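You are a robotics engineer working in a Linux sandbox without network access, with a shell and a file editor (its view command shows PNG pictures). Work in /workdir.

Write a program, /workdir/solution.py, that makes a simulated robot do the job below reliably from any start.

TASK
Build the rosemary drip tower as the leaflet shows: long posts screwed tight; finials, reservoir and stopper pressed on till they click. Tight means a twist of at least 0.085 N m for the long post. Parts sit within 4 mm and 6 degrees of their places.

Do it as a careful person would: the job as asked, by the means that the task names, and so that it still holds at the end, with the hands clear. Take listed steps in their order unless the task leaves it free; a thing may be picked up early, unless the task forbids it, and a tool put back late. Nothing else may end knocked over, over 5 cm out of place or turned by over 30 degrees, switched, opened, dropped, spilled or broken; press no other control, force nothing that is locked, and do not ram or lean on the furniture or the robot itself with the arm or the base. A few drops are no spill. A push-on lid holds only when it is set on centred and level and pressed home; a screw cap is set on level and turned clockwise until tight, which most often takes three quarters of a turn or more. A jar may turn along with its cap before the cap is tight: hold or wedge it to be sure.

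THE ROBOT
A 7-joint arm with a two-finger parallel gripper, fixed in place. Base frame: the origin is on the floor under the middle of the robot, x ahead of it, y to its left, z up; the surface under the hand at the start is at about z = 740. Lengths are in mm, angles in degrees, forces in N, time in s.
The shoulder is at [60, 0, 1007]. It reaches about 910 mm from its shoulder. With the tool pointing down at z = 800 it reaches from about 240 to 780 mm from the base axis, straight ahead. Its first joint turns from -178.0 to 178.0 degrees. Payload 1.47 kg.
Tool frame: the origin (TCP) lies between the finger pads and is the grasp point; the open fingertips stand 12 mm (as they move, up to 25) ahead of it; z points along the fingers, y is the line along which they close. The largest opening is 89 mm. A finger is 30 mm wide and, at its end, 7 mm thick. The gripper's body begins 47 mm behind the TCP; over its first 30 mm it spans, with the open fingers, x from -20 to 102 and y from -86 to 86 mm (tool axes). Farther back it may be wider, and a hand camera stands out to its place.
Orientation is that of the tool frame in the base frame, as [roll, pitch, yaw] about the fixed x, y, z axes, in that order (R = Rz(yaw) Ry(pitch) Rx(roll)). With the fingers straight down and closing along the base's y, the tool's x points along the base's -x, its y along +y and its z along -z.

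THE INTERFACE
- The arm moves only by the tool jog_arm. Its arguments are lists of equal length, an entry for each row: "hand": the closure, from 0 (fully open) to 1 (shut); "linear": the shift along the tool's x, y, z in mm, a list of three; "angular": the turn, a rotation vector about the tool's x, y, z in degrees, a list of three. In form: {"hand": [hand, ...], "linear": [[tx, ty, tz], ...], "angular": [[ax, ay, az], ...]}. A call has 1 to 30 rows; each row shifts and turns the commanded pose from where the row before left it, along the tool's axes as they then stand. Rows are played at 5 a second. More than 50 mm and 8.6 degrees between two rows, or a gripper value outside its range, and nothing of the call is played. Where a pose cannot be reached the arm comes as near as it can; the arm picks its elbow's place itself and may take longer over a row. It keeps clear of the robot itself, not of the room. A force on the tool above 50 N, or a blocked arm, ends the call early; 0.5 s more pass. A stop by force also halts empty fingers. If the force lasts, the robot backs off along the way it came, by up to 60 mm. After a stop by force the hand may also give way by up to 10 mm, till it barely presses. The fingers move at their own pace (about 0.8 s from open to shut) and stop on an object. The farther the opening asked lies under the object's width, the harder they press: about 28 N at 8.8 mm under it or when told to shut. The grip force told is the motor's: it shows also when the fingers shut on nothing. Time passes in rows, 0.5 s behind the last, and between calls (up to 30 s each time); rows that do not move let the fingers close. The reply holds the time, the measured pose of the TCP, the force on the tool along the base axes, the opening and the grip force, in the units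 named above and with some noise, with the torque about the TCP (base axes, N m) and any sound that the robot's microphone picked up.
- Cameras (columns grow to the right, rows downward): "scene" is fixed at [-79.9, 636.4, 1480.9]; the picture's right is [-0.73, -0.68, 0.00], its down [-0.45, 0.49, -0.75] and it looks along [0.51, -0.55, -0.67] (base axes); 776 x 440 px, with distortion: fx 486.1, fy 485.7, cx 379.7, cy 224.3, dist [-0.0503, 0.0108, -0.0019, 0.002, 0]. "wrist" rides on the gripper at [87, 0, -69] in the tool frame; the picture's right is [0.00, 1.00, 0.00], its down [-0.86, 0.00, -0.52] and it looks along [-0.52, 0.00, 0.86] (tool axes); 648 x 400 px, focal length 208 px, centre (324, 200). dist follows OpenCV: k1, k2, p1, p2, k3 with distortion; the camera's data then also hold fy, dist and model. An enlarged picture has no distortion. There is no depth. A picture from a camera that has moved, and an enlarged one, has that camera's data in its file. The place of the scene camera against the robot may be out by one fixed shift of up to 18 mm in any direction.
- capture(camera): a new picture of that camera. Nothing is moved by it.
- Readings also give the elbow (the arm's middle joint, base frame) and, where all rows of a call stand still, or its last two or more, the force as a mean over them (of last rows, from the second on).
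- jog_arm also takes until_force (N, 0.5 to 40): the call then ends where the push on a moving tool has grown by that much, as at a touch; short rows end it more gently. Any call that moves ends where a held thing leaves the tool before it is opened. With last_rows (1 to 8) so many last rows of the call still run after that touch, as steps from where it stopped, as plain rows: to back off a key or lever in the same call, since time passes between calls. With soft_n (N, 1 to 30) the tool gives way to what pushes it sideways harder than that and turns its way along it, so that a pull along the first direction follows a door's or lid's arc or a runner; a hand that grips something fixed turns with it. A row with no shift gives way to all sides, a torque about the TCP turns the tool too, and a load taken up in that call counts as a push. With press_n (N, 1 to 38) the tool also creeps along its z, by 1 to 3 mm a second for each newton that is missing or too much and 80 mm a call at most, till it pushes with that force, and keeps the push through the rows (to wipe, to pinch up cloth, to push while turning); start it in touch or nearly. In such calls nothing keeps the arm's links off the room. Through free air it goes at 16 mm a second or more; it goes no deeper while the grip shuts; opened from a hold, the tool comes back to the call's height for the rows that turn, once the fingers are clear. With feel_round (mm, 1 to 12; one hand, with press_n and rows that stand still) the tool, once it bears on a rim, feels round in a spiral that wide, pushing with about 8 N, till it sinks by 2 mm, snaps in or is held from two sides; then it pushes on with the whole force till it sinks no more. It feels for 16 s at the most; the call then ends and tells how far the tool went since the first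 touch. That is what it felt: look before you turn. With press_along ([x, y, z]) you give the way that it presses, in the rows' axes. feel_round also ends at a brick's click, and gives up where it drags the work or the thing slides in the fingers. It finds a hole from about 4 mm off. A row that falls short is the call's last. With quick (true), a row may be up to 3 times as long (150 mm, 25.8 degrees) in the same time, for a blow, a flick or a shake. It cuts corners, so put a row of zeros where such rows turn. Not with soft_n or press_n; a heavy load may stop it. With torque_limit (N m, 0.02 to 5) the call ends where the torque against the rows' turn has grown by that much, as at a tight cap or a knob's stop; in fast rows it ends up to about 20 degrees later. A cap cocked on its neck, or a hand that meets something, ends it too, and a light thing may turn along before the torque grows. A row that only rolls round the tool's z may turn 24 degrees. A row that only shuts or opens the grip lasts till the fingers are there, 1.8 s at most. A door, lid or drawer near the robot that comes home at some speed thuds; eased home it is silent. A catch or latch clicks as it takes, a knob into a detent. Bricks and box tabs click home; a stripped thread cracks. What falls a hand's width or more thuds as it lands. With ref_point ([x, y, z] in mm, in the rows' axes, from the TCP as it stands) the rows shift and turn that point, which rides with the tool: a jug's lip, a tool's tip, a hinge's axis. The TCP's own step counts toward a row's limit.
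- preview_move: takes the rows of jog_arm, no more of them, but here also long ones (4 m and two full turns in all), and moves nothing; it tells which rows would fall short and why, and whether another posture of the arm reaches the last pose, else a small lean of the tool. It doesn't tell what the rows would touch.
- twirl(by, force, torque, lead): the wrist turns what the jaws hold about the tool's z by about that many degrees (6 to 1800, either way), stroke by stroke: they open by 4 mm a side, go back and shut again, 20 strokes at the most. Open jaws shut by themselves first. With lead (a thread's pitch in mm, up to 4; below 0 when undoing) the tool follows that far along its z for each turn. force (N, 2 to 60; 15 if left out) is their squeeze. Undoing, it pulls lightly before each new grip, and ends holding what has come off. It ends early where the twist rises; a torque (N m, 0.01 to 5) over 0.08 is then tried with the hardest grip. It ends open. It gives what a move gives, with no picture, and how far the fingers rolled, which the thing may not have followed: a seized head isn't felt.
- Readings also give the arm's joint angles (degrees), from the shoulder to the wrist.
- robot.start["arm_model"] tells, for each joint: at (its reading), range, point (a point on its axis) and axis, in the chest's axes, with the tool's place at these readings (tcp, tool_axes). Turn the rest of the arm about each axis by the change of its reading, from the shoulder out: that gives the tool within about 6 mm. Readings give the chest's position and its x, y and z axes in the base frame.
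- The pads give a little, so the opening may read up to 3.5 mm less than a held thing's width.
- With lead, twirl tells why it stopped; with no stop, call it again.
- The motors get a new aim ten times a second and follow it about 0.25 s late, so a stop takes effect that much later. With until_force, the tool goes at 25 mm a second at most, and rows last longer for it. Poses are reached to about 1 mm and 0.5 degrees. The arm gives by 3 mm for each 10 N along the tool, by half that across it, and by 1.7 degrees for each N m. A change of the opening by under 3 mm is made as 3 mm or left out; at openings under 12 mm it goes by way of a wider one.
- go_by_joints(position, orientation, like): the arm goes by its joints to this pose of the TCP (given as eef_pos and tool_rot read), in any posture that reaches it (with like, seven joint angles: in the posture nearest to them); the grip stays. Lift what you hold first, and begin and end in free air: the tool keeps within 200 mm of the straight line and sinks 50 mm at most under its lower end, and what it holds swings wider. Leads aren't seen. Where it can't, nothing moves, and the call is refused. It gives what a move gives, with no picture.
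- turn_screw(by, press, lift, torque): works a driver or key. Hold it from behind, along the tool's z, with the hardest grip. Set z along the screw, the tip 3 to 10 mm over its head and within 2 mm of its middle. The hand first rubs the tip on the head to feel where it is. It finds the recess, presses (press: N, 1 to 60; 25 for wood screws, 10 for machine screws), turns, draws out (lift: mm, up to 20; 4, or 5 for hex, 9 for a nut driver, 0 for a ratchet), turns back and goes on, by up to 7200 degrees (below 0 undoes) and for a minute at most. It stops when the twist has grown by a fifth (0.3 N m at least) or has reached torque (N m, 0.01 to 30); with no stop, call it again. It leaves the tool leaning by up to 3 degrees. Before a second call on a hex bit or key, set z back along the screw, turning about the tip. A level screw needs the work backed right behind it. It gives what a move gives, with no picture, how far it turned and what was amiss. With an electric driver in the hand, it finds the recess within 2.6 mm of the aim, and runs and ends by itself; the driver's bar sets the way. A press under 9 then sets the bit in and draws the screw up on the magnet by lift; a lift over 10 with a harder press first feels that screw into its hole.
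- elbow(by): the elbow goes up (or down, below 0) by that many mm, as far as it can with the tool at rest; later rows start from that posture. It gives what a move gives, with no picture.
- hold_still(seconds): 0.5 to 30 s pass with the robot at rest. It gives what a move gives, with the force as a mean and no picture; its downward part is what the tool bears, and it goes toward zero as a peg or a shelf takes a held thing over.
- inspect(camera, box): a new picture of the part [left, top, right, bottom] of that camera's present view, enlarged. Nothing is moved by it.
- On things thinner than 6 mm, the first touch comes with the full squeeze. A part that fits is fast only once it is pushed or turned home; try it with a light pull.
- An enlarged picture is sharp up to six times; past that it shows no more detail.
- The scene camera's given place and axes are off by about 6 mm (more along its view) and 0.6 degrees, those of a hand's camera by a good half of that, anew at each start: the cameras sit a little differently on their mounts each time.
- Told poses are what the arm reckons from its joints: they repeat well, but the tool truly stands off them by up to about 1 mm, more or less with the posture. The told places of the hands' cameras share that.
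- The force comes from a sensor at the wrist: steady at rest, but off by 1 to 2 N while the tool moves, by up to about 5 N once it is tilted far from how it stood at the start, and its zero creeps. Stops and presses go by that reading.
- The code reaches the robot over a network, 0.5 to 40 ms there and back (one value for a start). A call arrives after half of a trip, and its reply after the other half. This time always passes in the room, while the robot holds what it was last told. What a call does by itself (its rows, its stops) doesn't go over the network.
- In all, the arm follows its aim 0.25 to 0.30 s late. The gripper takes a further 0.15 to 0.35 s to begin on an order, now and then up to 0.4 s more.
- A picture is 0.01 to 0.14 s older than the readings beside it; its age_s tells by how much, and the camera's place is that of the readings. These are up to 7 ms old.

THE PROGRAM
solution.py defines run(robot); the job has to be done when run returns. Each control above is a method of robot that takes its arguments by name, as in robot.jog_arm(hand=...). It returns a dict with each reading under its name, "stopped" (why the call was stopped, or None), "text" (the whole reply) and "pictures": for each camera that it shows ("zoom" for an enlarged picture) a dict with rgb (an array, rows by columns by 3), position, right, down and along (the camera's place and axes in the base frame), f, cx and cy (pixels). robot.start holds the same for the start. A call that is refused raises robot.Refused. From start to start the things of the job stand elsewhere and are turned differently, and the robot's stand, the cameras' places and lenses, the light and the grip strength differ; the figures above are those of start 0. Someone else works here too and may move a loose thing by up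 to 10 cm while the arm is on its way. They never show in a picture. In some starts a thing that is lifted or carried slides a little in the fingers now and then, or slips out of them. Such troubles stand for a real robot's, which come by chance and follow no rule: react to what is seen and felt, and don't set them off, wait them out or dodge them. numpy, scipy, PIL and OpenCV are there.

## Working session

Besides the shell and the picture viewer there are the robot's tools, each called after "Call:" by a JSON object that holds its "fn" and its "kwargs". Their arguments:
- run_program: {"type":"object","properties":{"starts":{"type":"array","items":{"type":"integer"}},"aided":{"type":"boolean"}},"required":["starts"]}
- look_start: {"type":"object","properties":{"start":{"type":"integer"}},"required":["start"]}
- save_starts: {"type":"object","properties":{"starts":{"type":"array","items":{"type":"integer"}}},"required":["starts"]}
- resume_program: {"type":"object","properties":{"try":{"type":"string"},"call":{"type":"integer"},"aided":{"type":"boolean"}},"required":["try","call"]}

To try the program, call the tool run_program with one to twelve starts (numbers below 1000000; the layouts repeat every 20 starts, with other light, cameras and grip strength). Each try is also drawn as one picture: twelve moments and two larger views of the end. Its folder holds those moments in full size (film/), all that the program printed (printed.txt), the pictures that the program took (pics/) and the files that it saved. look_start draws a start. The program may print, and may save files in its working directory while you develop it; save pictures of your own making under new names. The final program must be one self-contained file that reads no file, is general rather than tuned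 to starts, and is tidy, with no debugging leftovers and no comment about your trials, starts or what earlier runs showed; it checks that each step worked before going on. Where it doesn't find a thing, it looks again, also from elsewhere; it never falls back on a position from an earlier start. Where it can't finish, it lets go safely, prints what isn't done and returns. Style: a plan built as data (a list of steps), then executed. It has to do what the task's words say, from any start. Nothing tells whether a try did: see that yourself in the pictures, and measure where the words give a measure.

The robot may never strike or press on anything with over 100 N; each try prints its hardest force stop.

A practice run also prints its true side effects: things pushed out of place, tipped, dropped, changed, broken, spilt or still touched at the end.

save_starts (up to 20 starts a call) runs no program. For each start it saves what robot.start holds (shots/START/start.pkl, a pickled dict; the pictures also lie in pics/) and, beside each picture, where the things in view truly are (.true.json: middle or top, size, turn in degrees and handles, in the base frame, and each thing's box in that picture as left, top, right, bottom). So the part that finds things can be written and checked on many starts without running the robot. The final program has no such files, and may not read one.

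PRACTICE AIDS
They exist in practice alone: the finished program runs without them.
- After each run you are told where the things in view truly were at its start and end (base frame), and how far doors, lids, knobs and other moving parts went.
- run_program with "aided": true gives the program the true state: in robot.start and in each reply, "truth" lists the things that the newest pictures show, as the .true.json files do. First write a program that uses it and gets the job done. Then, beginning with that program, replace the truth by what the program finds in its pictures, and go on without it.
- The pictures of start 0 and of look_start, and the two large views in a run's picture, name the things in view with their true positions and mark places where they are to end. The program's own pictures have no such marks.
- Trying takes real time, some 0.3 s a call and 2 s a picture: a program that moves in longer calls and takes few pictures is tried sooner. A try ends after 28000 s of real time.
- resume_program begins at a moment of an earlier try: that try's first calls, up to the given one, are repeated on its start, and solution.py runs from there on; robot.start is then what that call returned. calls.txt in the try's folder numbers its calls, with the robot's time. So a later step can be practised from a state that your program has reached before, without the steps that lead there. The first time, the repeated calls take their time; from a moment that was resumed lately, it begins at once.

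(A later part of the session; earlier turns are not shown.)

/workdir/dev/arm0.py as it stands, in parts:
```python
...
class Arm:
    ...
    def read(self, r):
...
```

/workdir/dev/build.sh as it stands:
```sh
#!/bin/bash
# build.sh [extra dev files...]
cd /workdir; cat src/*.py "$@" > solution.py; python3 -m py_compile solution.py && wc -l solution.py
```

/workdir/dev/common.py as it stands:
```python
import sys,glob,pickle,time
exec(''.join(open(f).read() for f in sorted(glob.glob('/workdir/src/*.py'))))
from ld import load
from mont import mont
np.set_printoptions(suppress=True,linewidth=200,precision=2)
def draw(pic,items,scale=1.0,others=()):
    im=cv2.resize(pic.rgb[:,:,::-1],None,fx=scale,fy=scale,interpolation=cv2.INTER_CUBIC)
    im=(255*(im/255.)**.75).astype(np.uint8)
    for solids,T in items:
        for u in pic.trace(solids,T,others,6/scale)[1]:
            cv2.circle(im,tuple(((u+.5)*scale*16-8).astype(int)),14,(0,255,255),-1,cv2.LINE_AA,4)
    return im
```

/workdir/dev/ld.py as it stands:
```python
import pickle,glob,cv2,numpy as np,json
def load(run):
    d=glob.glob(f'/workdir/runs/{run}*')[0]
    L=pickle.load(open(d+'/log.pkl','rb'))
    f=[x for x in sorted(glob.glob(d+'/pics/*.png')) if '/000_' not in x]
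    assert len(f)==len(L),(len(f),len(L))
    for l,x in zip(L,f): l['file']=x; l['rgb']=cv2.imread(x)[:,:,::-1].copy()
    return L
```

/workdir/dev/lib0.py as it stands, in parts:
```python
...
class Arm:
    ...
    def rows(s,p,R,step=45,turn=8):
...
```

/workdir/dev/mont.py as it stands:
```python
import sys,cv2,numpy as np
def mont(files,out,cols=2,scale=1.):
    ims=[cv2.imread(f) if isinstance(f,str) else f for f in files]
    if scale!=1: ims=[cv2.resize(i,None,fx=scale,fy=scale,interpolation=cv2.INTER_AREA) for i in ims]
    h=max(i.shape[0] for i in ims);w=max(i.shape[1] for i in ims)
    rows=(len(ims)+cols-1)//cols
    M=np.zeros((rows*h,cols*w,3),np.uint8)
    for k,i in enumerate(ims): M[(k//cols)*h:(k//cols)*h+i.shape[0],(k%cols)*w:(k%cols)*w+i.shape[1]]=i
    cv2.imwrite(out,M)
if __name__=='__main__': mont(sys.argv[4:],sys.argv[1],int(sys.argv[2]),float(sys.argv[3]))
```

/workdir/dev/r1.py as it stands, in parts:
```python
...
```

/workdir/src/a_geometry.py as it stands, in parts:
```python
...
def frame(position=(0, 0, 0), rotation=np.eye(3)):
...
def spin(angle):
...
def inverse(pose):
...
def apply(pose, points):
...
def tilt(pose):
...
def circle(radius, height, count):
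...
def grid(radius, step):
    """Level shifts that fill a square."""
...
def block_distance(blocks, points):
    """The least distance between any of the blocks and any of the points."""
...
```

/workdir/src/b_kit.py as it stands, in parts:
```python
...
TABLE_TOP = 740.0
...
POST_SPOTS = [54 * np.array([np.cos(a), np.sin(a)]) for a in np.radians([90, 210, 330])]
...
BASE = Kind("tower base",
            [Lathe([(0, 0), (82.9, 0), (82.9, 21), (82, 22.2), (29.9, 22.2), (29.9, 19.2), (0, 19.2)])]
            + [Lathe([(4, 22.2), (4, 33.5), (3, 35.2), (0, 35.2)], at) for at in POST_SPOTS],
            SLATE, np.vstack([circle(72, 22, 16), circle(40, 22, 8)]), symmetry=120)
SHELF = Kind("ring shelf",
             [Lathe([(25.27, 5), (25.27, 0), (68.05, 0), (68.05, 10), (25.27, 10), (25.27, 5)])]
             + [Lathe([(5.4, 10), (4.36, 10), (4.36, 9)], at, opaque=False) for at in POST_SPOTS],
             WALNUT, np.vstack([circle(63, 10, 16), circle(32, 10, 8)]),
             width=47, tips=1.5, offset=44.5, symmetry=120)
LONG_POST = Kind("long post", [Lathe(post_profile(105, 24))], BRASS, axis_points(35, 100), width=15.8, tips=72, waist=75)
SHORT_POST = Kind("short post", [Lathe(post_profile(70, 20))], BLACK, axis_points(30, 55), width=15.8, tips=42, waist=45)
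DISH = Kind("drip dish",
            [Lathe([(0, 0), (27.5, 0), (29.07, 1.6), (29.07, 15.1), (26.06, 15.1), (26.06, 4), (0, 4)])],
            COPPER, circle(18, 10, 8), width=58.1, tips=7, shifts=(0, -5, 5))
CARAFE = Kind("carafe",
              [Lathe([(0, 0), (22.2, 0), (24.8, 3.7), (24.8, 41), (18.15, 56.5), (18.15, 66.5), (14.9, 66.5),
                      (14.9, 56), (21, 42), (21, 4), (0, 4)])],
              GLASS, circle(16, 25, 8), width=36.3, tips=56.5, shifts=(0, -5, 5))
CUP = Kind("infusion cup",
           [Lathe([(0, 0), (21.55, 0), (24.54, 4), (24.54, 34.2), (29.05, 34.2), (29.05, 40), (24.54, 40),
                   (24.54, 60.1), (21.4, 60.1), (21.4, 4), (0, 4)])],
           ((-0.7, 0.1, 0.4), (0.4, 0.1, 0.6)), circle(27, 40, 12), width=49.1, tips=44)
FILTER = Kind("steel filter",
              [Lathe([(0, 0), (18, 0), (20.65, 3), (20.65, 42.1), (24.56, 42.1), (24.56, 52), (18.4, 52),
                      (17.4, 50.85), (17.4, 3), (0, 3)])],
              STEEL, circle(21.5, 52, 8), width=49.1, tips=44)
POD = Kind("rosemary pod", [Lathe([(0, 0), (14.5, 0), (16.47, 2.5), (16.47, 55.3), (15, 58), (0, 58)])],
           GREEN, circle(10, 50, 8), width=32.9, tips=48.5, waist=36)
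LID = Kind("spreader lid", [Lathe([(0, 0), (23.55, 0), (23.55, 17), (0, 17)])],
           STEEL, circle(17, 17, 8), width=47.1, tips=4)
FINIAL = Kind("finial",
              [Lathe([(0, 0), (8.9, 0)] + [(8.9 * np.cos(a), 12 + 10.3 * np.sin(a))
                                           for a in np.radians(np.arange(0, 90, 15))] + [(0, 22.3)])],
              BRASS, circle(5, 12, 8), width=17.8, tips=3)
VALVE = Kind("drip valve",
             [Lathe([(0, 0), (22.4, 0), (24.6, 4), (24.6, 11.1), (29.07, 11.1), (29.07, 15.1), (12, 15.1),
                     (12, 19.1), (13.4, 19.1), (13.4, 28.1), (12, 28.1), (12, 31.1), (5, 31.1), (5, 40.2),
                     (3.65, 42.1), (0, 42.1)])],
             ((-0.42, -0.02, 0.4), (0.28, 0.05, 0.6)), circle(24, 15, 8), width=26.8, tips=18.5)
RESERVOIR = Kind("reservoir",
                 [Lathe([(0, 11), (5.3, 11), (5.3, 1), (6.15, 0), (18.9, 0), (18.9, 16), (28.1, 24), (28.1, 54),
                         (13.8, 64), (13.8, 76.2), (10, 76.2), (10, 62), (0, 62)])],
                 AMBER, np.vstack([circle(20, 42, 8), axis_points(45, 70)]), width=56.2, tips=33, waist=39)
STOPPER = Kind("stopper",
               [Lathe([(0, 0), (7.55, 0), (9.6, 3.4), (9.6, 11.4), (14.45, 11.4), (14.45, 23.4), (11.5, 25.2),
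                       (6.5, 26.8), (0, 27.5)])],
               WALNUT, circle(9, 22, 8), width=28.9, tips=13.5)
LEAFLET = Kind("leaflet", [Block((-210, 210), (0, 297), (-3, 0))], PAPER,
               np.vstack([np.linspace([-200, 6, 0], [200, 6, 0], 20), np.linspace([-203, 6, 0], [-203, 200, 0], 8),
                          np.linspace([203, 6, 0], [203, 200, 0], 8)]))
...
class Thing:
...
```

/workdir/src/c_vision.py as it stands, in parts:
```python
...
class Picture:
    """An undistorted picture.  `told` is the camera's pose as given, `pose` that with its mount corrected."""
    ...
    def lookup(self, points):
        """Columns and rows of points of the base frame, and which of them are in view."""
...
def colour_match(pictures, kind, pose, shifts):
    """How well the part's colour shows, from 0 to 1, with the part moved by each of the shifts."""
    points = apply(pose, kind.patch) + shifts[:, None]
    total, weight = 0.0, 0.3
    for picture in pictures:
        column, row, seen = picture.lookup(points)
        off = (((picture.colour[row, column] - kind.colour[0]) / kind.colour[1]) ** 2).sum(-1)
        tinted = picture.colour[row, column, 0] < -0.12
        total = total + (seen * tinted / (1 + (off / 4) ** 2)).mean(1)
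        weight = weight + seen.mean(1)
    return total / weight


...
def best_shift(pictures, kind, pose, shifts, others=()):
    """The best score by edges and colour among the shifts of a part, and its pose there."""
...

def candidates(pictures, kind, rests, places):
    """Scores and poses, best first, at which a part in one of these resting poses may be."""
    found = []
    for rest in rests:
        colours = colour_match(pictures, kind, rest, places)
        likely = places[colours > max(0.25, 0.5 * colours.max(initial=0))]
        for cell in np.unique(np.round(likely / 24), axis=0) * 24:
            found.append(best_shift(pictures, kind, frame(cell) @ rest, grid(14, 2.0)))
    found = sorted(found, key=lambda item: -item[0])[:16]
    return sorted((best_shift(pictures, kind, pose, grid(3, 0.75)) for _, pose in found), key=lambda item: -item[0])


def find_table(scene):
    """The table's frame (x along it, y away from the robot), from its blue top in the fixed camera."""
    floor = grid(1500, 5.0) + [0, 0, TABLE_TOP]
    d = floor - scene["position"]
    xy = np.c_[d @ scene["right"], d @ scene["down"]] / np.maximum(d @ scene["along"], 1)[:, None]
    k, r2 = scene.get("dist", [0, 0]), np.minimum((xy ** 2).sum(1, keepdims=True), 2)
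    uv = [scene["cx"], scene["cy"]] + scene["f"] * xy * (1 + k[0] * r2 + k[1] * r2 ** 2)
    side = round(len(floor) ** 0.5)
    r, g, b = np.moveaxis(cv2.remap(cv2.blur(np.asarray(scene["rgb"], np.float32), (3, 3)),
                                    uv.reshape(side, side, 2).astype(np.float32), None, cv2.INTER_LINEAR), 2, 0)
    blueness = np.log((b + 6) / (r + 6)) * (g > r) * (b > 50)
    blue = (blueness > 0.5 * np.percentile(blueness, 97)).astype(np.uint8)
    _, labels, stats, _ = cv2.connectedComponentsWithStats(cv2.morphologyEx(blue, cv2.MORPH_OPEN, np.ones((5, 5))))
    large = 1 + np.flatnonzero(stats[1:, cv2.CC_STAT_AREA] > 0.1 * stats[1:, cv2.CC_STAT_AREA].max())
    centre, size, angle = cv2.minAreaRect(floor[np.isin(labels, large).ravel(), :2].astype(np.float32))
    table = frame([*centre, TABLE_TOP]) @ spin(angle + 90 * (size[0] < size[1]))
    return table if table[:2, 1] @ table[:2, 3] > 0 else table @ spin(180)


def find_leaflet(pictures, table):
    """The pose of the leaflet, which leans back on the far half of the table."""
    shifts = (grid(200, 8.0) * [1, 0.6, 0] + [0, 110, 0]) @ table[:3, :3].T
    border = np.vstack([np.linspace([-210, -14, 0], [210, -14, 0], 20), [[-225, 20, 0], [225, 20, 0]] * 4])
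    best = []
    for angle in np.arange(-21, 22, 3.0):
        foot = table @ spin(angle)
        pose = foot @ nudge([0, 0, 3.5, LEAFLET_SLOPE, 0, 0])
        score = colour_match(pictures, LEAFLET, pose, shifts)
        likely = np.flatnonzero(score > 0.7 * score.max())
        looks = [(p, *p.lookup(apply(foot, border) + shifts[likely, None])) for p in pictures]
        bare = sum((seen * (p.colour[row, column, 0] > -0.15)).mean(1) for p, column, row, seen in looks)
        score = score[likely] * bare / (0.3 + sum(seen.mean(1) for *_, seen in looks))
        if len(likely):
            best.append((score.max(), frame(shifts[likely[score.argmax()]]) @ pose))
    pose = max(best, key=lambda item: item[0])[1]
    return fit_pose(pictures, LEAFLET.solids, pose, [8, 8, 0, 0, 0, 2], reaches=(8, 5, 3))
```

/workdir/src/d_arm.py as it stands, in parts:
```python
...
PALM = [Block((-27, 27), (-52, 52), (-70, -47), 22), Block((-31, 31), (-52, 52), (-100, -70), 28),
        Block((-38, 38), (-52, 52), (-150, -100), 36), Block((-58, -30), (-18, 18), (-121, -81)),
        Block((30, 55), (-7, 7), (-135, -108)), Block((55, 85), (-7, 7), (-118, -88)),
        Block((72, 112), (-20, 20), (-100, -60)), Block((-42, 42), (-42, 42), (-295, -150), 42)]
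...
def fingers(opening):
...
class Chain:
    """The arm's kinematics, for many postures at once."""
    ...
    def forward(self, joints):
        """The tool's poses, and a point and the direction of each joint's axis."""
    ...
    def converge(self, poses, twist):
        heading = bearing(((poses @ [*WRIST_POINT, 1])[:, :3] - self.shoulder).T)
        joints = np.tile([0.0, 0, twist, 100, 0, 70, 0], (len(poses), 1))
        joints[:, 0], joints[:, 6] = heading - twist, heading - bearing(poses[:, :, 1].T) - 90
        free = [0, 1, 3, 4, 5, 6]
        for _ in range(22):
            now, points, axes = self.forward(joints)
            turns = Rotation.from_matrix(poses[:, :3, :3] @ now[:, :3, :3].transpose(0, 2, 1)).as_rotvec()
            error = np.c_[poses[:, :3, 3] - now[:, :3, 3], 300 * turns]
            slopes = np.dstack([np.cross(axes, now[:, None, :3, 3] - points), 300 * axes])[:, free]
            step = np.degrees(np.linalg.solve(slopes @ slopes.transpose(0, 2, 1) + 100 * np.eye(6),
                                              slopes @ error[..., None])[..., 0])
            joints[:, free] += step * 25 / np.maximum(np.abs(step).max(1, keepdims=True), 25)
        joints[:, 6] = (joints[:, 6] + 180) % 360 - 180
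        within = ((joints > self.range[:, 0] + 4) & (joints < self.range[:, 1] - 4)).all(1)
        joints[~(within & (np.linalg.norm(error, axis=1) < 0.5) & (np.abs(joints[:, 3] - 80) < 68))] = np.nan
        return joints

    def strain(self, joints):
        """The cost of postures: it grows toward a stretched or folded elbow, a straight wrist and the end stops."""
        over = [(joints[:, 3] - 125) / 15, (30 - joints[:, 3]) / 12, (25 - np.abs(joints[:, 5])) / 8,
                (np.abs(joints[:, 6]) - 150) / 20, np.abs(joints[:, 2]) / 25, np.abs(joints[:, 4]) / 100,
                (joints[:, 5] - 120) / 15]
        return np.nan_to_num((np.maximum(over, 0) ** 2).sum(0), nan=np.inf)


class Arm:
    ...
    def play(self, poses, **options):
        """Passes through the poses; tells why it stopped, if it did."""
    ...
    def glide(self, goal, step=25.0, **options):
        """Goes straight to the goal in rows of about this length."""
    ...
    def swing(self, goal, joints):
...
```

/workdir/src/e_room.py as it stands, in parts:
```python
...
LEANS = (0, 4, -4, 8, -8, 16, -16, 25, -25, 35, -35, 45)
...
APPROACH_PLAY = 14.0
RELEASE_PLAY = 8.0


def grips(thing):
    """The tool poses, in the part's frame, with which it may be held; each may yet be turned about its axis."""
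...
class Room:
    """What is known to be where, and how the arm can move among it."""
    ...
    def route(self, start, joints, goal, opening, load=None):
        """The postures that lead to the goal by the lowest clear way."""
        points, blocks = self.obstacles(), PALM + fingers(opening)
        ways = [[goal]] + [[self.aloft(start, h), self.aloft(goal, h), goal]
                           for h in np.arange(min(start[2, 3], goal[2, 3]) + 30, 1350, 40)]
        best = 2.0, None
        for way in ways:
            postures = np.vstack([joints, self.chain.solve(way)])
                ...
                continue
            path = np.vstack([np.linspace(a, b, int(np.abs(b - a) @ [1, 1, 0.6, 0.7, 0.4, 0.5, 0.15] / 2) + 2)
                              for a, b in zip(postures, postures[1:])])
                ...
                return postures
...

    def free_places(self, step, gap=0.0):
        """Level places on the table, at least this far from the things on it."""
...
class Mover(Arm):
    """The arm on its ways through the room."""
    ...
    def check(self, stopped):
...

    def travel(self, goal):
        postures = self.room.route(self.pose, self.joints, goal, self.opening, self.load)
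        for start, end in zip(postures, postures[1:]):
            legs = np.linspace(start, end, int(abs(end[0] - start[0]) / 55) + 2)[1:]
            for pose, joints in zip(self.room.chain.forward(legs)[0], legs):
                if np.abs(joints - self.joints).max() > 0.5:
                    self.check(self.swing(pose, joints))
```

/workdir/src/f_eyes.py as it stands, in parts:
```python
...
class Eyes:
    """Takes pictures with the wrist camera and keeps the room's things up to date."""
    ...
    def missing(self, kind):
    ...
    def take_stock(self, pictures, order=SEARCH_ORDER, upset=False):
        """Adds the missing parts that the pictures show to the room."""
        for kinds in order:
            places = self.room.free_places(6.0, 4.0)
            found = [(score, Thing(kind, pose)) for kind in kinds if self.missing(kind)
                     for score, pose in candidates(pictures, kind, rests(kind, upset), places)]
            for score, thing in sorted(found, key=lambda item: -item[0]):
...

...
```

```bash
cd /workdir; python3 - <<'E'
s=open('src/d_arm.py').read()
s=s.replace("(np.abs(joints[:, 3] - 80) < 68)","(joints[:, 3] > 32)")
s=s.replace("over = [(joints[:, 3] - 125) / 15, (30 - joints[:, 3]) / 12,","over = [(joints[:, 3] - 150) / 12, (58 - joints[:, 3]) / 12,")
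open('src/d_arm.py','w').write(s)
E
cat > dev/t12.py <<'E'
from common import *
base=Thing(BASE,frame([0,0,0]),True); posts=[Thing(LONG_POST,base.pose@frame([*a,22.2]),True) for a in POST_SPOTS]
pts=np.vstack([p.points for p in posts])
th=Thing(DISH,frame([0,0,19.2])); DISH.shifts=(0,5,10); LEANS=(0,-4,-8,-12)
for g in grips(th):
    T=th.pose@spin(90)@g; P=apply(inverse(T),pts)
    print(g[:3,3],round(180-tilt(g)),np.array([block_distance([b],P) for b in PALM+fingers(66)[:4]]).round(1))
E
cd dev; python3 t12.py
```

```text
[ 0.    0.   28.32] 0 [ 0.   0.   0.  21.1  4.3  0.  10.1 25.   4.6 10.1  4.1 11.1]
[-5.    0.   28.32] 0 [ 0.   0.   0.  22.   4.6  0.   5.1 25.   1.3  5.2  0.   6.1]
[-10.     0.    28.32] 0 [ 0.   0.   0.  23.7  7.8  0.   0.1 25.   0.   0.4  0.   1.1]
[ 0.01  0.   29.31] 4 [ 0.   0.   0.  22.1  9.8  0.   4.8 25.   3.4  8.7  1.   5.6]
[-4.98  0.   29.31] 4 [ 0.   0.   0.  23.9 12.7  0.   0.  25.   0.   3.7  0.   0.6]
[-9.97  0.   29.31] 4 [ 0.   0.   0.  25.  16.7  0.   0.  25.   0.   0.   0.   0. ]
[-0.01  0.   29.31] 4 [ 0.6  1.   4.6 21.3  1.6  3.  14.1 25.   3.7  9.5  5.5 13.9]
[-5.    0.   29.31] 4 [ 0.   0.   1.4 21.4  1.3  0.   9.2 25.   0.3  4.5  0.5  8.9]
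[-9.99  0.   29.31] 4 [ 0.   0.   0.  22.2  1.2  0.   4.2 25.   0.   0.   0.   4. ]
[ 0.   0.  30.2] 8 [ 0.   0.   0.  24.2 17.6  0.   0.  25.   2.4  7.3  0.   0.1]
[-4.95  0.   30.2 ] 8 [ 0.   0.   0.  25.  21.3  0.   0.  25.   0.   2.4  0.   0. ]
[-9.9  0.  30.2] 8 [ 0.  0.  0. 25. 25.  0.  0. 25.  0.  0.  0.  0.]
[-0.   0.  30.2] 8 [ 3.6  3.9  0.  22.2  0.   5.1 17.8 25.   2.7  8.6  7.2 16.7]
[-4.96  0.   30.2 ] 8 [ 0.   1.3  2.5 22.   0.   1.7 12.9 25.   0.   3.7  2.6 11.8]
[-9.91  0.   30.2 ] 8 [ 0.   0.   3.9 21.9  0.   0.   7.9 25.   0.   0.   0.   7. ]
[-0.11  0.   31.62] 16 [ 0.   0.   0.  25.  25.   5.7  0.  25.   1.3  4.3  0.   0. ]
[-4.91  0.   31.62] 16 [ 0.   0.   0.  25.  25.   7.1  0.  25.   0.   0.   0.   0. ]
[-9.72  0.   31.62] 16 [ 0.   0.   0.  25.  25.   8.5  0.  25.   0.   0.   0.   0. ]
[ 0.11  0.   31.62] 16 [ 1.   0.   0.  24.8  1.5 15.4 24.1 25.   2.1  7.8 10.2 22.3]
[-4.7   0.   31.62] 16 [ 5.6  0.   0.  24.8  0.  10.6 19.3 25.   0.   3.5  5.5 17.5]
[-9.5   0.   31.62] 16 [ 1.7  1.4  0.  24.2  0.   5.9 14.6 25.   0.   0.   0.8 12.7]
[-0.51  0.   32.66] 25 [ 0.   0.   0.  25.  25.  20.4  0.  25.   0.   1.2  0.   0. ]
[-5.04  0.   32.66] 25 [ 0.   0.   0.  25.  25.  23.3  0.  25.   0.   0.   0.   0. ]
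[-9.57  0.   32.66] 25 [ 0.   0.   1.9 25.  25.  25.   0.  25.   0.   0.   0.   0. ]
[ 0.51  0.   32.66] 25 [ 0.   0.   0.  25.  15.1 25.  25.  25.   1.3  6.6 14.3 25. ]
[-4.02  0.   32.66] 25 [ 0.   0.   0.  25.  10.9 21.2 24.7 25.   0.   2.2  9.8 24.2]
[-8.55  0.   32.66] 25 [ 0.6  0.   0.  24.8  6.4 16.7 20.2 25.   0.   0.   5.3 19.7]
[-1.78  0.   33.06] 35 [ 0.   0.   7.  25.  25.  25.   9.5 25.   0.   0.   0.   0. ]
[-5.88  0.   33.06] 35 [ 0.   0.  10.4 25.  25.  25.  11.9 25.   0.   0.   0.   0. ]
[-9.97  0.   33.06] 35 [ 0.   0.  13.9 25.  25.  25.  14.2 25.   0.   0.   0.   0. ]
[ 1.78  0.   33.06] 35 [ 0.   0.   0.  13.9 25.  25.  25.  25.   0.1  7.3 19.9 25. ]
[-2.31  0.   33.06] 35 [ 0.   0.   0.  17.3 22.4 25.  25.  25.   0.   3.7 15.8 25. ]
[-6.41  0.   33.06] 35 [ 0.   0.   0.  20.6 18.4 25.  25.  25.   0.   1.  11.8 25. ]
[-6.06  0.   32.68] 45 [ 0.   4.6 25.  25.  25.  25.  25.  25.   0.   0.   0.   0. ]
[-9.59  0.   32.68] 45 [ 0.   7.5 25.  25.  25.  25.  25.  25.   0.   0.   0.   0. ]
[-13.13   0.    32.68] 45 [ 0.  10.7 25.  25.  25.  25.  25.  25.   0.   0.   0.   1. ]
```

```bash
cd /workdir; dev/build.sh dev/hook.py dev/r1.py
```

```text
1165 solution.py
```

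Call:
{"fn": "run_program", "kwargs": {"starts": [0,3,10,19]}}

```text
start 0: the program ran to its end; ended at 6 s after 5 calls; force stops 0; side effects: none; picture: runs/010_start0/film.png
truly, at the start (base frame, mm): tower base middle [478.0, 42.0, 757.0], turned -88.0 degrees; short post middle [494.0, 400.0, 791.0], turned -87.0 degrees; short post middle [497.0, 345.0, 791.0], turned -87.0 degrees; short post middle [500.0, 291.0, 791.0], turned -87.0 degrees; ring shelf middle [559.0, -161.0, 745.0], turned -22.0 degrees; ring shelf middle [631.0, -360.0, 745.0], turned 144.0 degrees; drip dish middle [368.0, 205.0, 747.0], turned -61.0 degrees; small carafe middle [719.0, 346.0, 773.0], turned 22.0 degrees; infusion cup middle [344.0, 444.0, 770.0], turned -35.0 degrees; steel filter middle [308.0, 108.0, 766.0], turned -40.0 degrees; rosemary pod middle [489.0, 220.0, 769.0], turned 42.0 degrees; spreader lid middle [332.0, -50.0, 748.0], turned -42.0 degrees; drip valve middle [437.0, -354.0, 761.0], turned -74.0 degrees; long post middle [548.0, 403.0, 810.0], turned -87.0 degrees; finial middle [657.0, 386.0, 751.0], turned 86.0 degrees; long post middle [551.0, 348.0, 810.0], turned -87.0 degrees
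truly, at the end (base frame, mm): tower base middle [478.0, 42.0, 757.0], turned -88.0 degrees; short post middle [494.0, 400.0, 791.0], turned -87.0 degrees; short post middle [497.0, 345.0, 791.0], turned -87.0 degrees; short post middle [500.0, 291.0, 791.0], turned -87.0 degrees; ring shelf middle [559.0, -161.0, 745.0], turned -22.0 degrees; ring shelf middle [631.0, -360.0, 745.0], turned 144.0 degrees; drip dish middle [368.0, 205.0, 747.0], turned -61.0 degrees; small carafe middle [719.0, 346.0, 773.0], turned 22.0 degrees; infusion cup middle [344.0, 444.0, 770.0], turned -35.0 degrees; steel filter middle [308.0, 108.0, 766.0], turned -40.0 degrees; rosemary pod middle [489.0, 220.0, 769.0], turned 42.0 degrees; spreader lid middle [332.0, -50.0, 748.0], turned -42.0 degrees; drip valve middle [437.0, -354.0, 761.0], turned -74.0 degrees; long post middle [548.0, 403.0, 810.0], turned -87.0 degrees; finial middle [657.0, 386.0, 751.0], turned 86.0 degrees; long post middle [551.0, 348.0, 810.0], turned -87.0 degrees
olist(), orientation=angles.tolist(),
                     ~~~~~~~~~~~~~~~~~~~~~~~^^^^^^^^^^^^^^^^^^^^^^^^^^^^^^^^^^^^^^^^^^^^^^^^^^^^^^^^^^^^
                                             like=joints.tolist()), goal)
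                                             ^^^^^^^^^^^^^^^^^^^^^
  File "solution.py", line 1118, in call
    r = getattr(self.r, name)(**kw)
           ~~~~~~~~~~~~^^
Refused: it found no way there; nothing moved

start 3: the program ran to its end; ended at 24 s after 22 calls; force stops 0; side effects: none; picture: runs/010_start3/film.png
truly, at the start (base frame, mm): tower base middle [300.0, 301.0, 757.0], turned 146.0 degrees; short post middle [188.0, 580.0, 791.0], turned -46.0 degrees; short post middle [226.0, 540.0, 791.0], turned -46.0 degrees; short post middle [263.0, 501.0, 791.0], turned -46.0 degrees; ring shelf middle [589.0, 274.0, 745.0], turned -53.0 degrees; ring shelf middle [783.0, 232.0, 745.0], turned 47.0 degrees; drip dish middle [24.0, 481.0, 747.0], turned -52.0 degrees; small carafe middle [153.0, 463.0, 773.0], turned 71.0 degrees; infusion cup middle [90.0, 399.0, 770.0], turned -47.0 degrees; steel filter middle [76.0, 635.0, 766.0], turned -88.0 degrees; rosemary pod middle [460.0, 350.0, 769.0], turned 76.0 degrees; spreader lid middle [572.0, 98.0, 748.0], turned -61.0 degrees; drip valve middle [472.0, 183.0, 761.0], turned -88.0 degrees; long post middle [227.0, 618.0, 810.0], turned -46.0 degrees; finial middle [373.0, 488.0, 751.0], turned 86.0 degrees; long post middle [265.0, 578.0, 810.0], turned -46.0 degrees
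truly, at the end (base frame, mm): tower base middle [300.0, 301.0, 757.0], turned 146.0 degrees; short post middle [188.0, 580.0, 791.0], turned -46.0 degrees; short post middle [226.0, 540.0, 791.0], turned -46.0 degrees; short post middle [263.0, 501.0, 791.0], turned -46.0 degrees; ring shelf middle [589.0, 274.0, 745.0], turned -53.0 degrees; ring shelf middle [783.0, 232.0, 745.0], turned 47.0 degrees; drip dish middle [24.0, 481.0, 747.0], turned -52.0 degrees; small carafe middle [153.0, 463.0, 773.0], turned 71.0 degrees; infusion cup middle [90.0, 399.0, 770.0], turned -47.0 degrees; steel filter middle [76.0, 635.0, 766.0], turned -88.0 degrees; rosemary pod middle [460.0, 350.0, 769.0], turned 76.0 degrees; spreader lid middle [572.0, 98.0, 748.0], turned -61.0 degrees; drip valve middle [472.0, 183.0, 761.0], turned -88.0 degrees; long post middle [227.0, 618.0, 810.0], turned -46.0 degrees; finial middle [373.0, 488.0, 751.0], turned 86.0 degrees; long post middle [265.0, 578.0, 810.0], turned -46.0 degrees
6, in free_places
    places = places[thing.level_distance(places) > gap]
                    ~~~~~~~~~~~~~~~~~~~~^^^^^^^^
  File "solution.py", line 352, in level_distance
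    outline = cv2.convexHull(self.points[:, :2].astype(np.float32))[:, 0]
                             ^^^^^^^^^^^
  File "solution.py", line 339, in points
    return apply(self.pose, self.kind.surface)
  File "solution.py", line 60, in apply
    return np.asarray(points, float) @ pose[:3, :3].T + pose[:3, 3]
                                       ~~~~^^^^^^^^
TypeError: tuple indices must be integers or slices, not tuple

start 10: the program ran to its end; ended at 23 s after 22 calls; force stops 0; side effects: none; picture: runs/010_start10/film.png
truly, at the start (base frame, mm): tower base middle [488.0, 384.0, 757.0], turned -44.0 degrees; short post middle [250.0, 568.0, 791.0], turned -30.0 degrees; short post middle [298.0, 540.0, 791.0], turned -30.0 degrees; short post middle [346.0, 513.0, 791.0], turned -30.0 degrees; ring shelf middle [672.0, 251.0, 745.0], turned 144.0 degrees; ring shelf middle [830.0, 146.0, 745.0], turned 145.0 degrees; drip dish middle [243.0, 750.0, 747.0], turned 119.0 degrees; small carafe middle [231.0, 363.0, 773.0], turned 24.0 degrees; infusion cup middle [152.0, 493.0, 770.0], turned 59.0 degrees; steel filter middle [126.0, 637.0, 766.0], turned -26.0 degrees; rosemary pod middle [299.0, 275.0, 769.0], turned -161.0 degrees; spreader lid middle [298.0, 411.0, 748.0], turned -99.0 degrees; drip valve middle [617.0, 87.0, 761.0], turned 17.0 degrees; long post middle [277.0, 614.0, 810.0], turned -30.0 degrees; finial middle [190.0, 416.0, 751.0], turned 148.0 degrees; long post middle [325.0, 587.0, 810.0], turned -30.0 degrees
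truly, at the end (base frame, mm): tower base middle [488.0, 384.0, 757.0], turned -44.0 degrees; short post middle [250.0, 568.0, 791.0], turned -30.0 degrees; short post middle [298.0, 540.0, 791.0], turned -30.0 degrees; short post middle [346.0, 513.0, 791.0], turned -30.0 degrees; ring shelf middle [672.0, 251.0, 745.0], turned 144.0 degrees; ring shelf middle [830.0, 146.0, 745.0], turned 145.0 degrees; drip dish middle [243.0, 750.0, 747.0], turned 119.0 degrees; small carafe middle [231.0, 363.0, 773.0], turned 24.0 degrees; infusion cup middle [152.0, 493.0, 770.0], turned 59.0 degrees; steel filter middle [126.0, 637.0, 766.0], turned -26.0 degrees; rosemary pod middle [299.0, 275.0, 769.0], turned -161.0 degrees; spreader lid middle [298.0, 411.0, 748.0], turned -99.0 degrees; drip valve middle [617.0, 87.0, 761.0], turned 17.0 degrees; long post middle [277.0, 614.0, 810.0], turned -30.0 degrees; finial middle [190.0, 416.0, 751.0], turned 148.0 degrees; long post middle [325.0, 587.0, 810.0], turned -30.0 degrees
6, in free_places
    places = places[thing.level_distance(places) > gap]
                    ~~~~~~~~~~~~~~~~~~~~^^^^^^^^
  File "solution.py", line 352, in level_distance
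    outline = cv2.convexHull(self.points[:, :2].astype(np.float32))[:, 0]
                             ^^^^^^^^^^^
  File "solution.py", line 339, in points
    return apply(self.pose, self.kind.surface)
  File "solution.py", line 60, in apply
    return np.asarray(points, float) @ pose[:3, :3].T + pose[:3, 3]
                                       ~~~~^^^^^^^^
TypeError: tuple indices must be integers or slices, not tuple

start 19: the program ran to its end; ended at 25 s after 22 calls; force stops 0; side effects: none; picture: runs/010_start19/film.png
truly, at the start (base frame, mm): tower base middle [443.0, 442.0, 757.0], turned -42.0 degrees; short post middle [320.0, 671.0, 791.0], turned -52.0 degrees; short post middle [354.0, 628.0, 791.0], turned -52.0 degrees; short post middle [388.0, 584.0, 791.0], turned -52.0 degrees; ring shelf middle [645.0, 373.0, 745.0], turned -49.0 degrees; ring shelf middle [825.0, 180.0, 745.0], turned -111.0 degrees; drip dish middle [88.0, 645.0, 747.0], turned 100.0 degrees; small carafe middle [306.0, 803.0, 773.0], turned 88.0 degrees; infusion cup middle [263.0, 420.0, 770.0], turned 140.0 degrees; steel filter middle [256.0, 597.0, 766.0], turned -38.0 degrees; rosemary pod middle [687.0, 64.0, 769.0], turned 168.0 degrees; spreader lid middle [554.0, 247.0, 748.0], turned 48.0 degrees; long post middle [363.0, 704.0, 810.0], turned -52.0 degrees; finial middle [214.0, 455.0, 751.0], turned 18.0 degrees; long post middle [396.0, 661.0, 810.0], turned -52.0 degrees; finial middle [451.0, 269.0, 751.0], turned -68.0 degrees
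truly, at the end (base frame, mm): tower base middle [443.0, 442.0, 757.0], turned -42.0 degrees; short post middle [320.0, 671.0, 791.0], turned -52.0 degrees; short post middle [354.0, 628.0, 791.0], turned -52.0 degrees; short post middle [388.0, 584.0, 791.0], turned -52.0 degrees; ring shelf middle [645.0, 373.0, 745.0], turned -49.0 degrees; ring shelf middle [825.0, 180.0, 745.0], turned -111.0 degrees; drip dish middle [88.0, 645.0, 747.0], turned 100.0 degrees; small carafe middle [306.0, 803.0, 773.0], turned 88.0 degrees; infusion cup middle [263.0, 420.0, 770.0], turned 140.0 degrees; steel filter middle [256.0, 597.0, 766.0], turned -38.0 degrees; rosemary pod middle [687.0, 64.0, 769.0], turned 168.0 degrees; spreader lid middle [554.0, 247.0, 748.0], turned 48.0 degrees; drip valve middle [557.0, 144.0, 761.0], turned -49.0 degrees; long post middle [363.0, 704.0, 810.0], turned -52.0 degrees; finial middle [214.0, 455.0, 751.0], turned 18.0 degrees; long post middle [396.0, 661.0, 810.0], turned -52.0 degrees
6, in free_places
    places = places[thing.level_distance(places) > gap]
                    ~~~~~~~~~~~~~~~~~~~~^^^^^^^^
  File "solution.py", line 352, in level_distance
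    outline = cv2.convexHull(self.points[:, :2].astype(np.float32))[:, 0]
                             ^^^^^^^^^^^
  File "solution.py", line 339, in points
    return apply(self.pose, self.kind.surface)
  File "solution.py", line 60, in apply
    return np.asarray(points, float) @ pose[:3, :3].T + pose[:3, 3]
                                       ~~~~^^^^^^^^
TypeError: tuple indices must be integers or slices, not tuple
```

```bash
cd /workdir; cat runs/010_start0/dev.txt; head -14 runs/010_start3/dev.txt
```

```text
[  1    0.9     1]   jog_arm 1  [397.4, 254.2, 1079.5] F [0.0, 0.2, -0.1] w 88.8  {"joints allow a turn about the tool's z of": [320.0, -30.0]} 
[  2    3.3     1]   go_by_joints 0  [492.3, -50.5, 1082.3] F [-0.3, 0.6, 0.2] w 88.8   [ -4 -15  -2 116   0  71 -71]
[  3    5.5     1]   go_by_joints 0  [344.5, -342.8, 1087.6] F [-0.8, -0.6, 0.2] w 88.8   [-50 -20   0 122   0  60   0]
[  4    5.5     1] REFUSED go_by_joints it found no way there; nothing moved
[  1    1.1     1]   jog_arm 2  [458.3, 60.6, 1080.2] F [-0.3, 0.1, -0.3] w 88.9  {"joints allow a turn about the tool's z of": [340.0, -60.0]} 
[  2    3.5     1]   go_by_joints 0  [491.3, 33.3, 1154.6] F [-0.2, 0.0, 0.0] w 88.9   [ 43 -23 -28 110 -16  76 -71]
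[  3    5.7     1]   go_by_joints 0  [577.0, -31.2, 1089.0] F [-0.1, -0.2, 0.0] w 88.9   [ -3  -6   0 109   0  60   0]
[  5    7.5     1]   go_by_joints 0  [423.6, 98.7, 1087.7] F [-0.1, -0.3, -0.4] w 88.9   [ 15 -34   0 133   0  64   0]
[  7    9.2     1]   go_by_joints 0  [287.1, 220.3, 1088.6] F [0.0, 0.5, 0.0] w 88.9   [ 43 -46   1 140   1  69   0]
[  9   11.1     1]   go_by_joints 0  [165.7, 354.5, 1088.8] F [-0.1, 0.5, 0.0] w 88.9   [ 72 -35   1 134   1  64  -1]
[ 11   13.7     2]   go_by_joints 0  [38.2, 506.5, 1088.2] F [-0.2, 0.2, -0.3] w 88.9   [ 89  -8   3 111   0  60   0]
[ 13   15.6     2]   go_by_joints 0  [193.9, 645.1, 1075.2] F [0.1, 0.7, -0.2] w 88.9   [80 17 -2 86  1 52  0]
[ 15   18.1     2]   go_by_joints 0  [336.1, 544.5, 1088.8] F [0.1, 0.4, -0.4] w 88.9   [62 13  2 87  0 64  0]
[ 17   19.9     2]   go_by_joints 0  [471.6, 402.7, 1088.8] F [0.1, 0.0, 0.0] w 88.9   [50  5 -6 96  1 62  0]
[ 19   21.7     3]   go_by_joints 0  [612.1, 268.9, 1088.4] F [0.0, 0.0, -0.2] w 88.9   [26 13  0 86  0 64  0]
[ 21   23.4     3]   go_by_joints 0  [714.0, 124.6, 1073.4] F [-0.1, 0.1, -0.5] w 88.9   [11 18  0 85  0 52  0]
```

```bash
cd /workdir; python3 - <<'E'
s=open('src/c_vision.py').read()
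s=s.replace("reaches=(8, 5, 3))\n","reaches=(8, 5, 3))[0]\n")
open('src/c_vision.py','w').write(s)
s=open('src/e_room.py').read()
a=s.index("    def travel(self, goal):")
s=s[:a]+'''    def travel(self, goal):
        """Goes to the goal by the joints; where that is refused, it takes the same way in rows."""
        postures = self.room.route(self.pose, self.joints, goal, self.opening, self.load)
        for start, end in zip(postures, postures[1:]):
            legs = np.linspace(start, end, int(abs(end[0] - start[0]) / 55) + 2)
            for first, last in zip(legs, legs[1:]):
                poses = self.room.chain.forward(np.linspace(first, last, int(np.abs(last - first) @ ROWS_PER_DEGREE) + 2))[0]
                if np.abs(last - first).max() > 0.2:
                    try:
                        self.check(self.swing(poses[-1], last))
                    except self.robot.Refused:
                        self.check(self.glide(poses[0]) or self.play(list(poses[1:])))


'''
s=s.replace("RELEASE_PLAY = 8.0\n","RELEASE_PLAY = 8.0\nROWS_PER_DEGREE = np.array([0.35, 0.35, 0.25, 0.25, 0.15, 0.15, 0.13])\n")
s=s.replace("int(np.abs(b - a) @ [1, 1, 0.6, 0.7, 0.4, 0.5, 0.15] / 2) + 2","int(np.abs(b - a) @ ROWS_PER_DEGREE * 1.5) + 2")
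open('src/e_room.py','w').write(s)
E
cat > dev/t13.py <<'E'
from common import *
class R: pass
s=int(sys.argv[2]); L=load(sys.argv[1]); st=pickle.load(open(f'../shots/{s%20}/start.pkl','rb'))
room=Room(Chain(st),find_table(st['pictures']['scene'])); r=R(); r.start=st
parts = [BASE, SHELF, SHELF] + [LONG_POST, SHORT_POST, FINIAL] * 3 + [DISH, CARAFE, CUP, FILTER, POD, LID, VALVE, RESERVOIR, STOPPER]
e=Eyes(r,Mover(r,room),parts)
P=[Picture(l,L[-1]['mount']) for l in L[:10]]
t=time.time(); room.things=[Thing(LEAFLET,find_leaflet(P,room.table))]; print(time.time()-t)
e.take_stock(P); print(time.time()-t)
print([k.name for k in parts if e.missing(k)])
mont([draw(p,[t.shape for t in room.things],1) for p in P[:9]],'/tmp/a.png',3,.6)
E
cd dev; python3 t13.py 010_start3 3
```

```text
1.7590055465698242
85.82155156135559
[]
```

View /tmp/a.png

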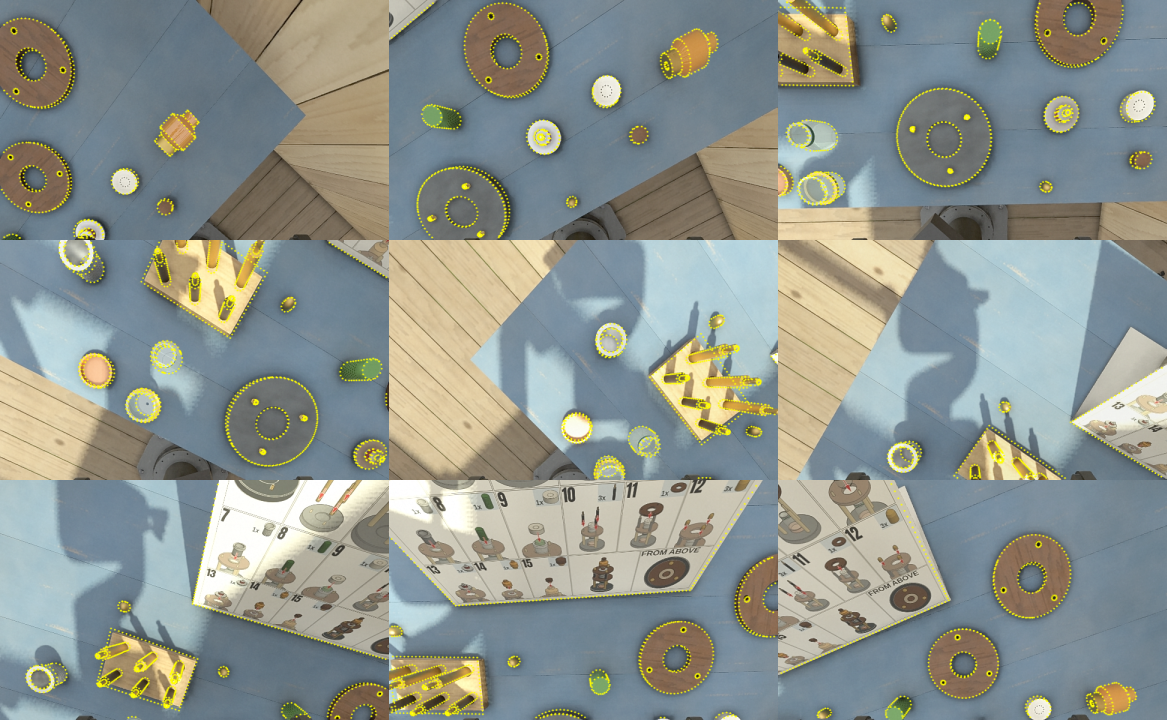

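```bash
cd /workdir; python3 - <<'E'
s=open('src/c_vision.py').read()
a=s.index("def candidates("); b=s.index("def find_table(")
s=s[:a]+'''def tinted_places(pictures, places):
    """The places above which something other than the table shows."""
    points = places[:, None] + np.vstack([circle(r, TABLE_TOP + h, 3) for r, h in ((3, 10), (18, 12), (10, 35))])
    tinted, views = 0, 0.1
    for picture in pictures:
        column, row, seen = picture.lookup(points)
        tinted, views = tinted + (seen * (picture.colour[row, column, 0] < -0.12)).sum(1), views + seen.sum(1)
    return places[tinted / views > 0.15]


def candidates(pictures, kind, rests, places):
    """Scores and poses, best first, at which a part in one of these resting poses may be."""
    found, colours = [], [colour_match(pictures, kind, rest, places) for rest in rests]
    for rest, colour in zip(rests, colours):
        likely = places[colour > max(0.25, (0.5 if tilt(rest) < 45 else 0.75) * np.max(colours, initial=0))]
        for cell in np.unique(np.round(likely / 24), axis=0) * 24:
            shifts = grid(14, 2.0)
            shifts = shifts[(np.abs(cell + shifts[:, None] - likely).max(2) < 7).any(1)]
            found.append(best_shift(pictures, kind, frame(cell) @ rest, shifts))
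    found = sorted(found, key=lambda item: -item[0])[:12]
    return sorted((best_shift(pictures, kind, pose, grid(3, 0.75)) for _, pose in found), key=lambda item: -item[0])


'''+s[b:]
s=s.replace("    total, weight = 0.0, 0.3\n","    total, weight = np.zeros(len(shifts)), 0.3\n")
open('src/c_vision.py','w').write(s)
s=open('src/f_eyes.py').read()
s=s.replace("places = self.room.free_places(6.0, 4.0)","places = tinted_places(pictures, self.room.free_places(6.0, 4.0))")
s=s.replace("        for kinds in order:\n","        for kinds in order:\n            if not any(map(self.missing, kinds)):\n                continue\n")
open('src/f_eyes.py','w').write(s)
E
cd dev; python3 -m cProfile -s cumtime t13.py 010_start3 3 | head -24 | cut -c1-130; python3 t13.py 010_start10 10; python3 t13.py 010_start19 19
```

```text
2.2419662475585938
69.47308492660522
[]
         13653009 function calls (13612600 primitive calls) in 71.107 seconds

   Ordered by: cumulative time

   ncalls  tottime  percall  cumtime  percall filename:lineno(function)
    384/1    0.062    0.000   71.106   71.106 {built-in method builtins.exec}
        1    0.006    0.006   71.106   71.106 t13.py:1(<module>)
        1    0.001    0.001   67.231   67.231 <string>:1025(take_stock)
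       14    6.491    0.464   63.117    4.508 <string>:564(candidates)
     2778    0.091    0.000   31.723    0.011 <string>:491(best_shift)
     3018    3.082    0.001   28.618    0.009 <string>:476(edge_match)
   275497   23.150    0.000   23.150    0.000 {method 'reduce' of 'numpy.ufunc' objects}
    23878    0.052    0.000   20.642    0.001 {method 'max' of 'numpy.ndarray' objects}
    23878    0.017    0.000   20.590    0.001 _methods.py:41(_amax)
    16033    1.021    0.000   19.998    0.001 <string>:429(trace)
    40284    1.887    0.000   11.422    0.000 <string>:419(lookup)
    21226    4.834    0.000   11.376    0.001 <string>:136(edges)
     2830    3.949    0.001    9.638    0.003 <string>:463(colour_match)
    23026    3.509    0.000    4.428    0.000 <string>:114(hides)
   103770    4.033    0.000    4.033    0.000 <string>:415(pixels)
   138364    3.204    0.000    3.241    0.000 <string>:59(apply)
1.8476481437683105
48.27515268325806
[]
2.1977007389068604
55.46220421791077
[]
```

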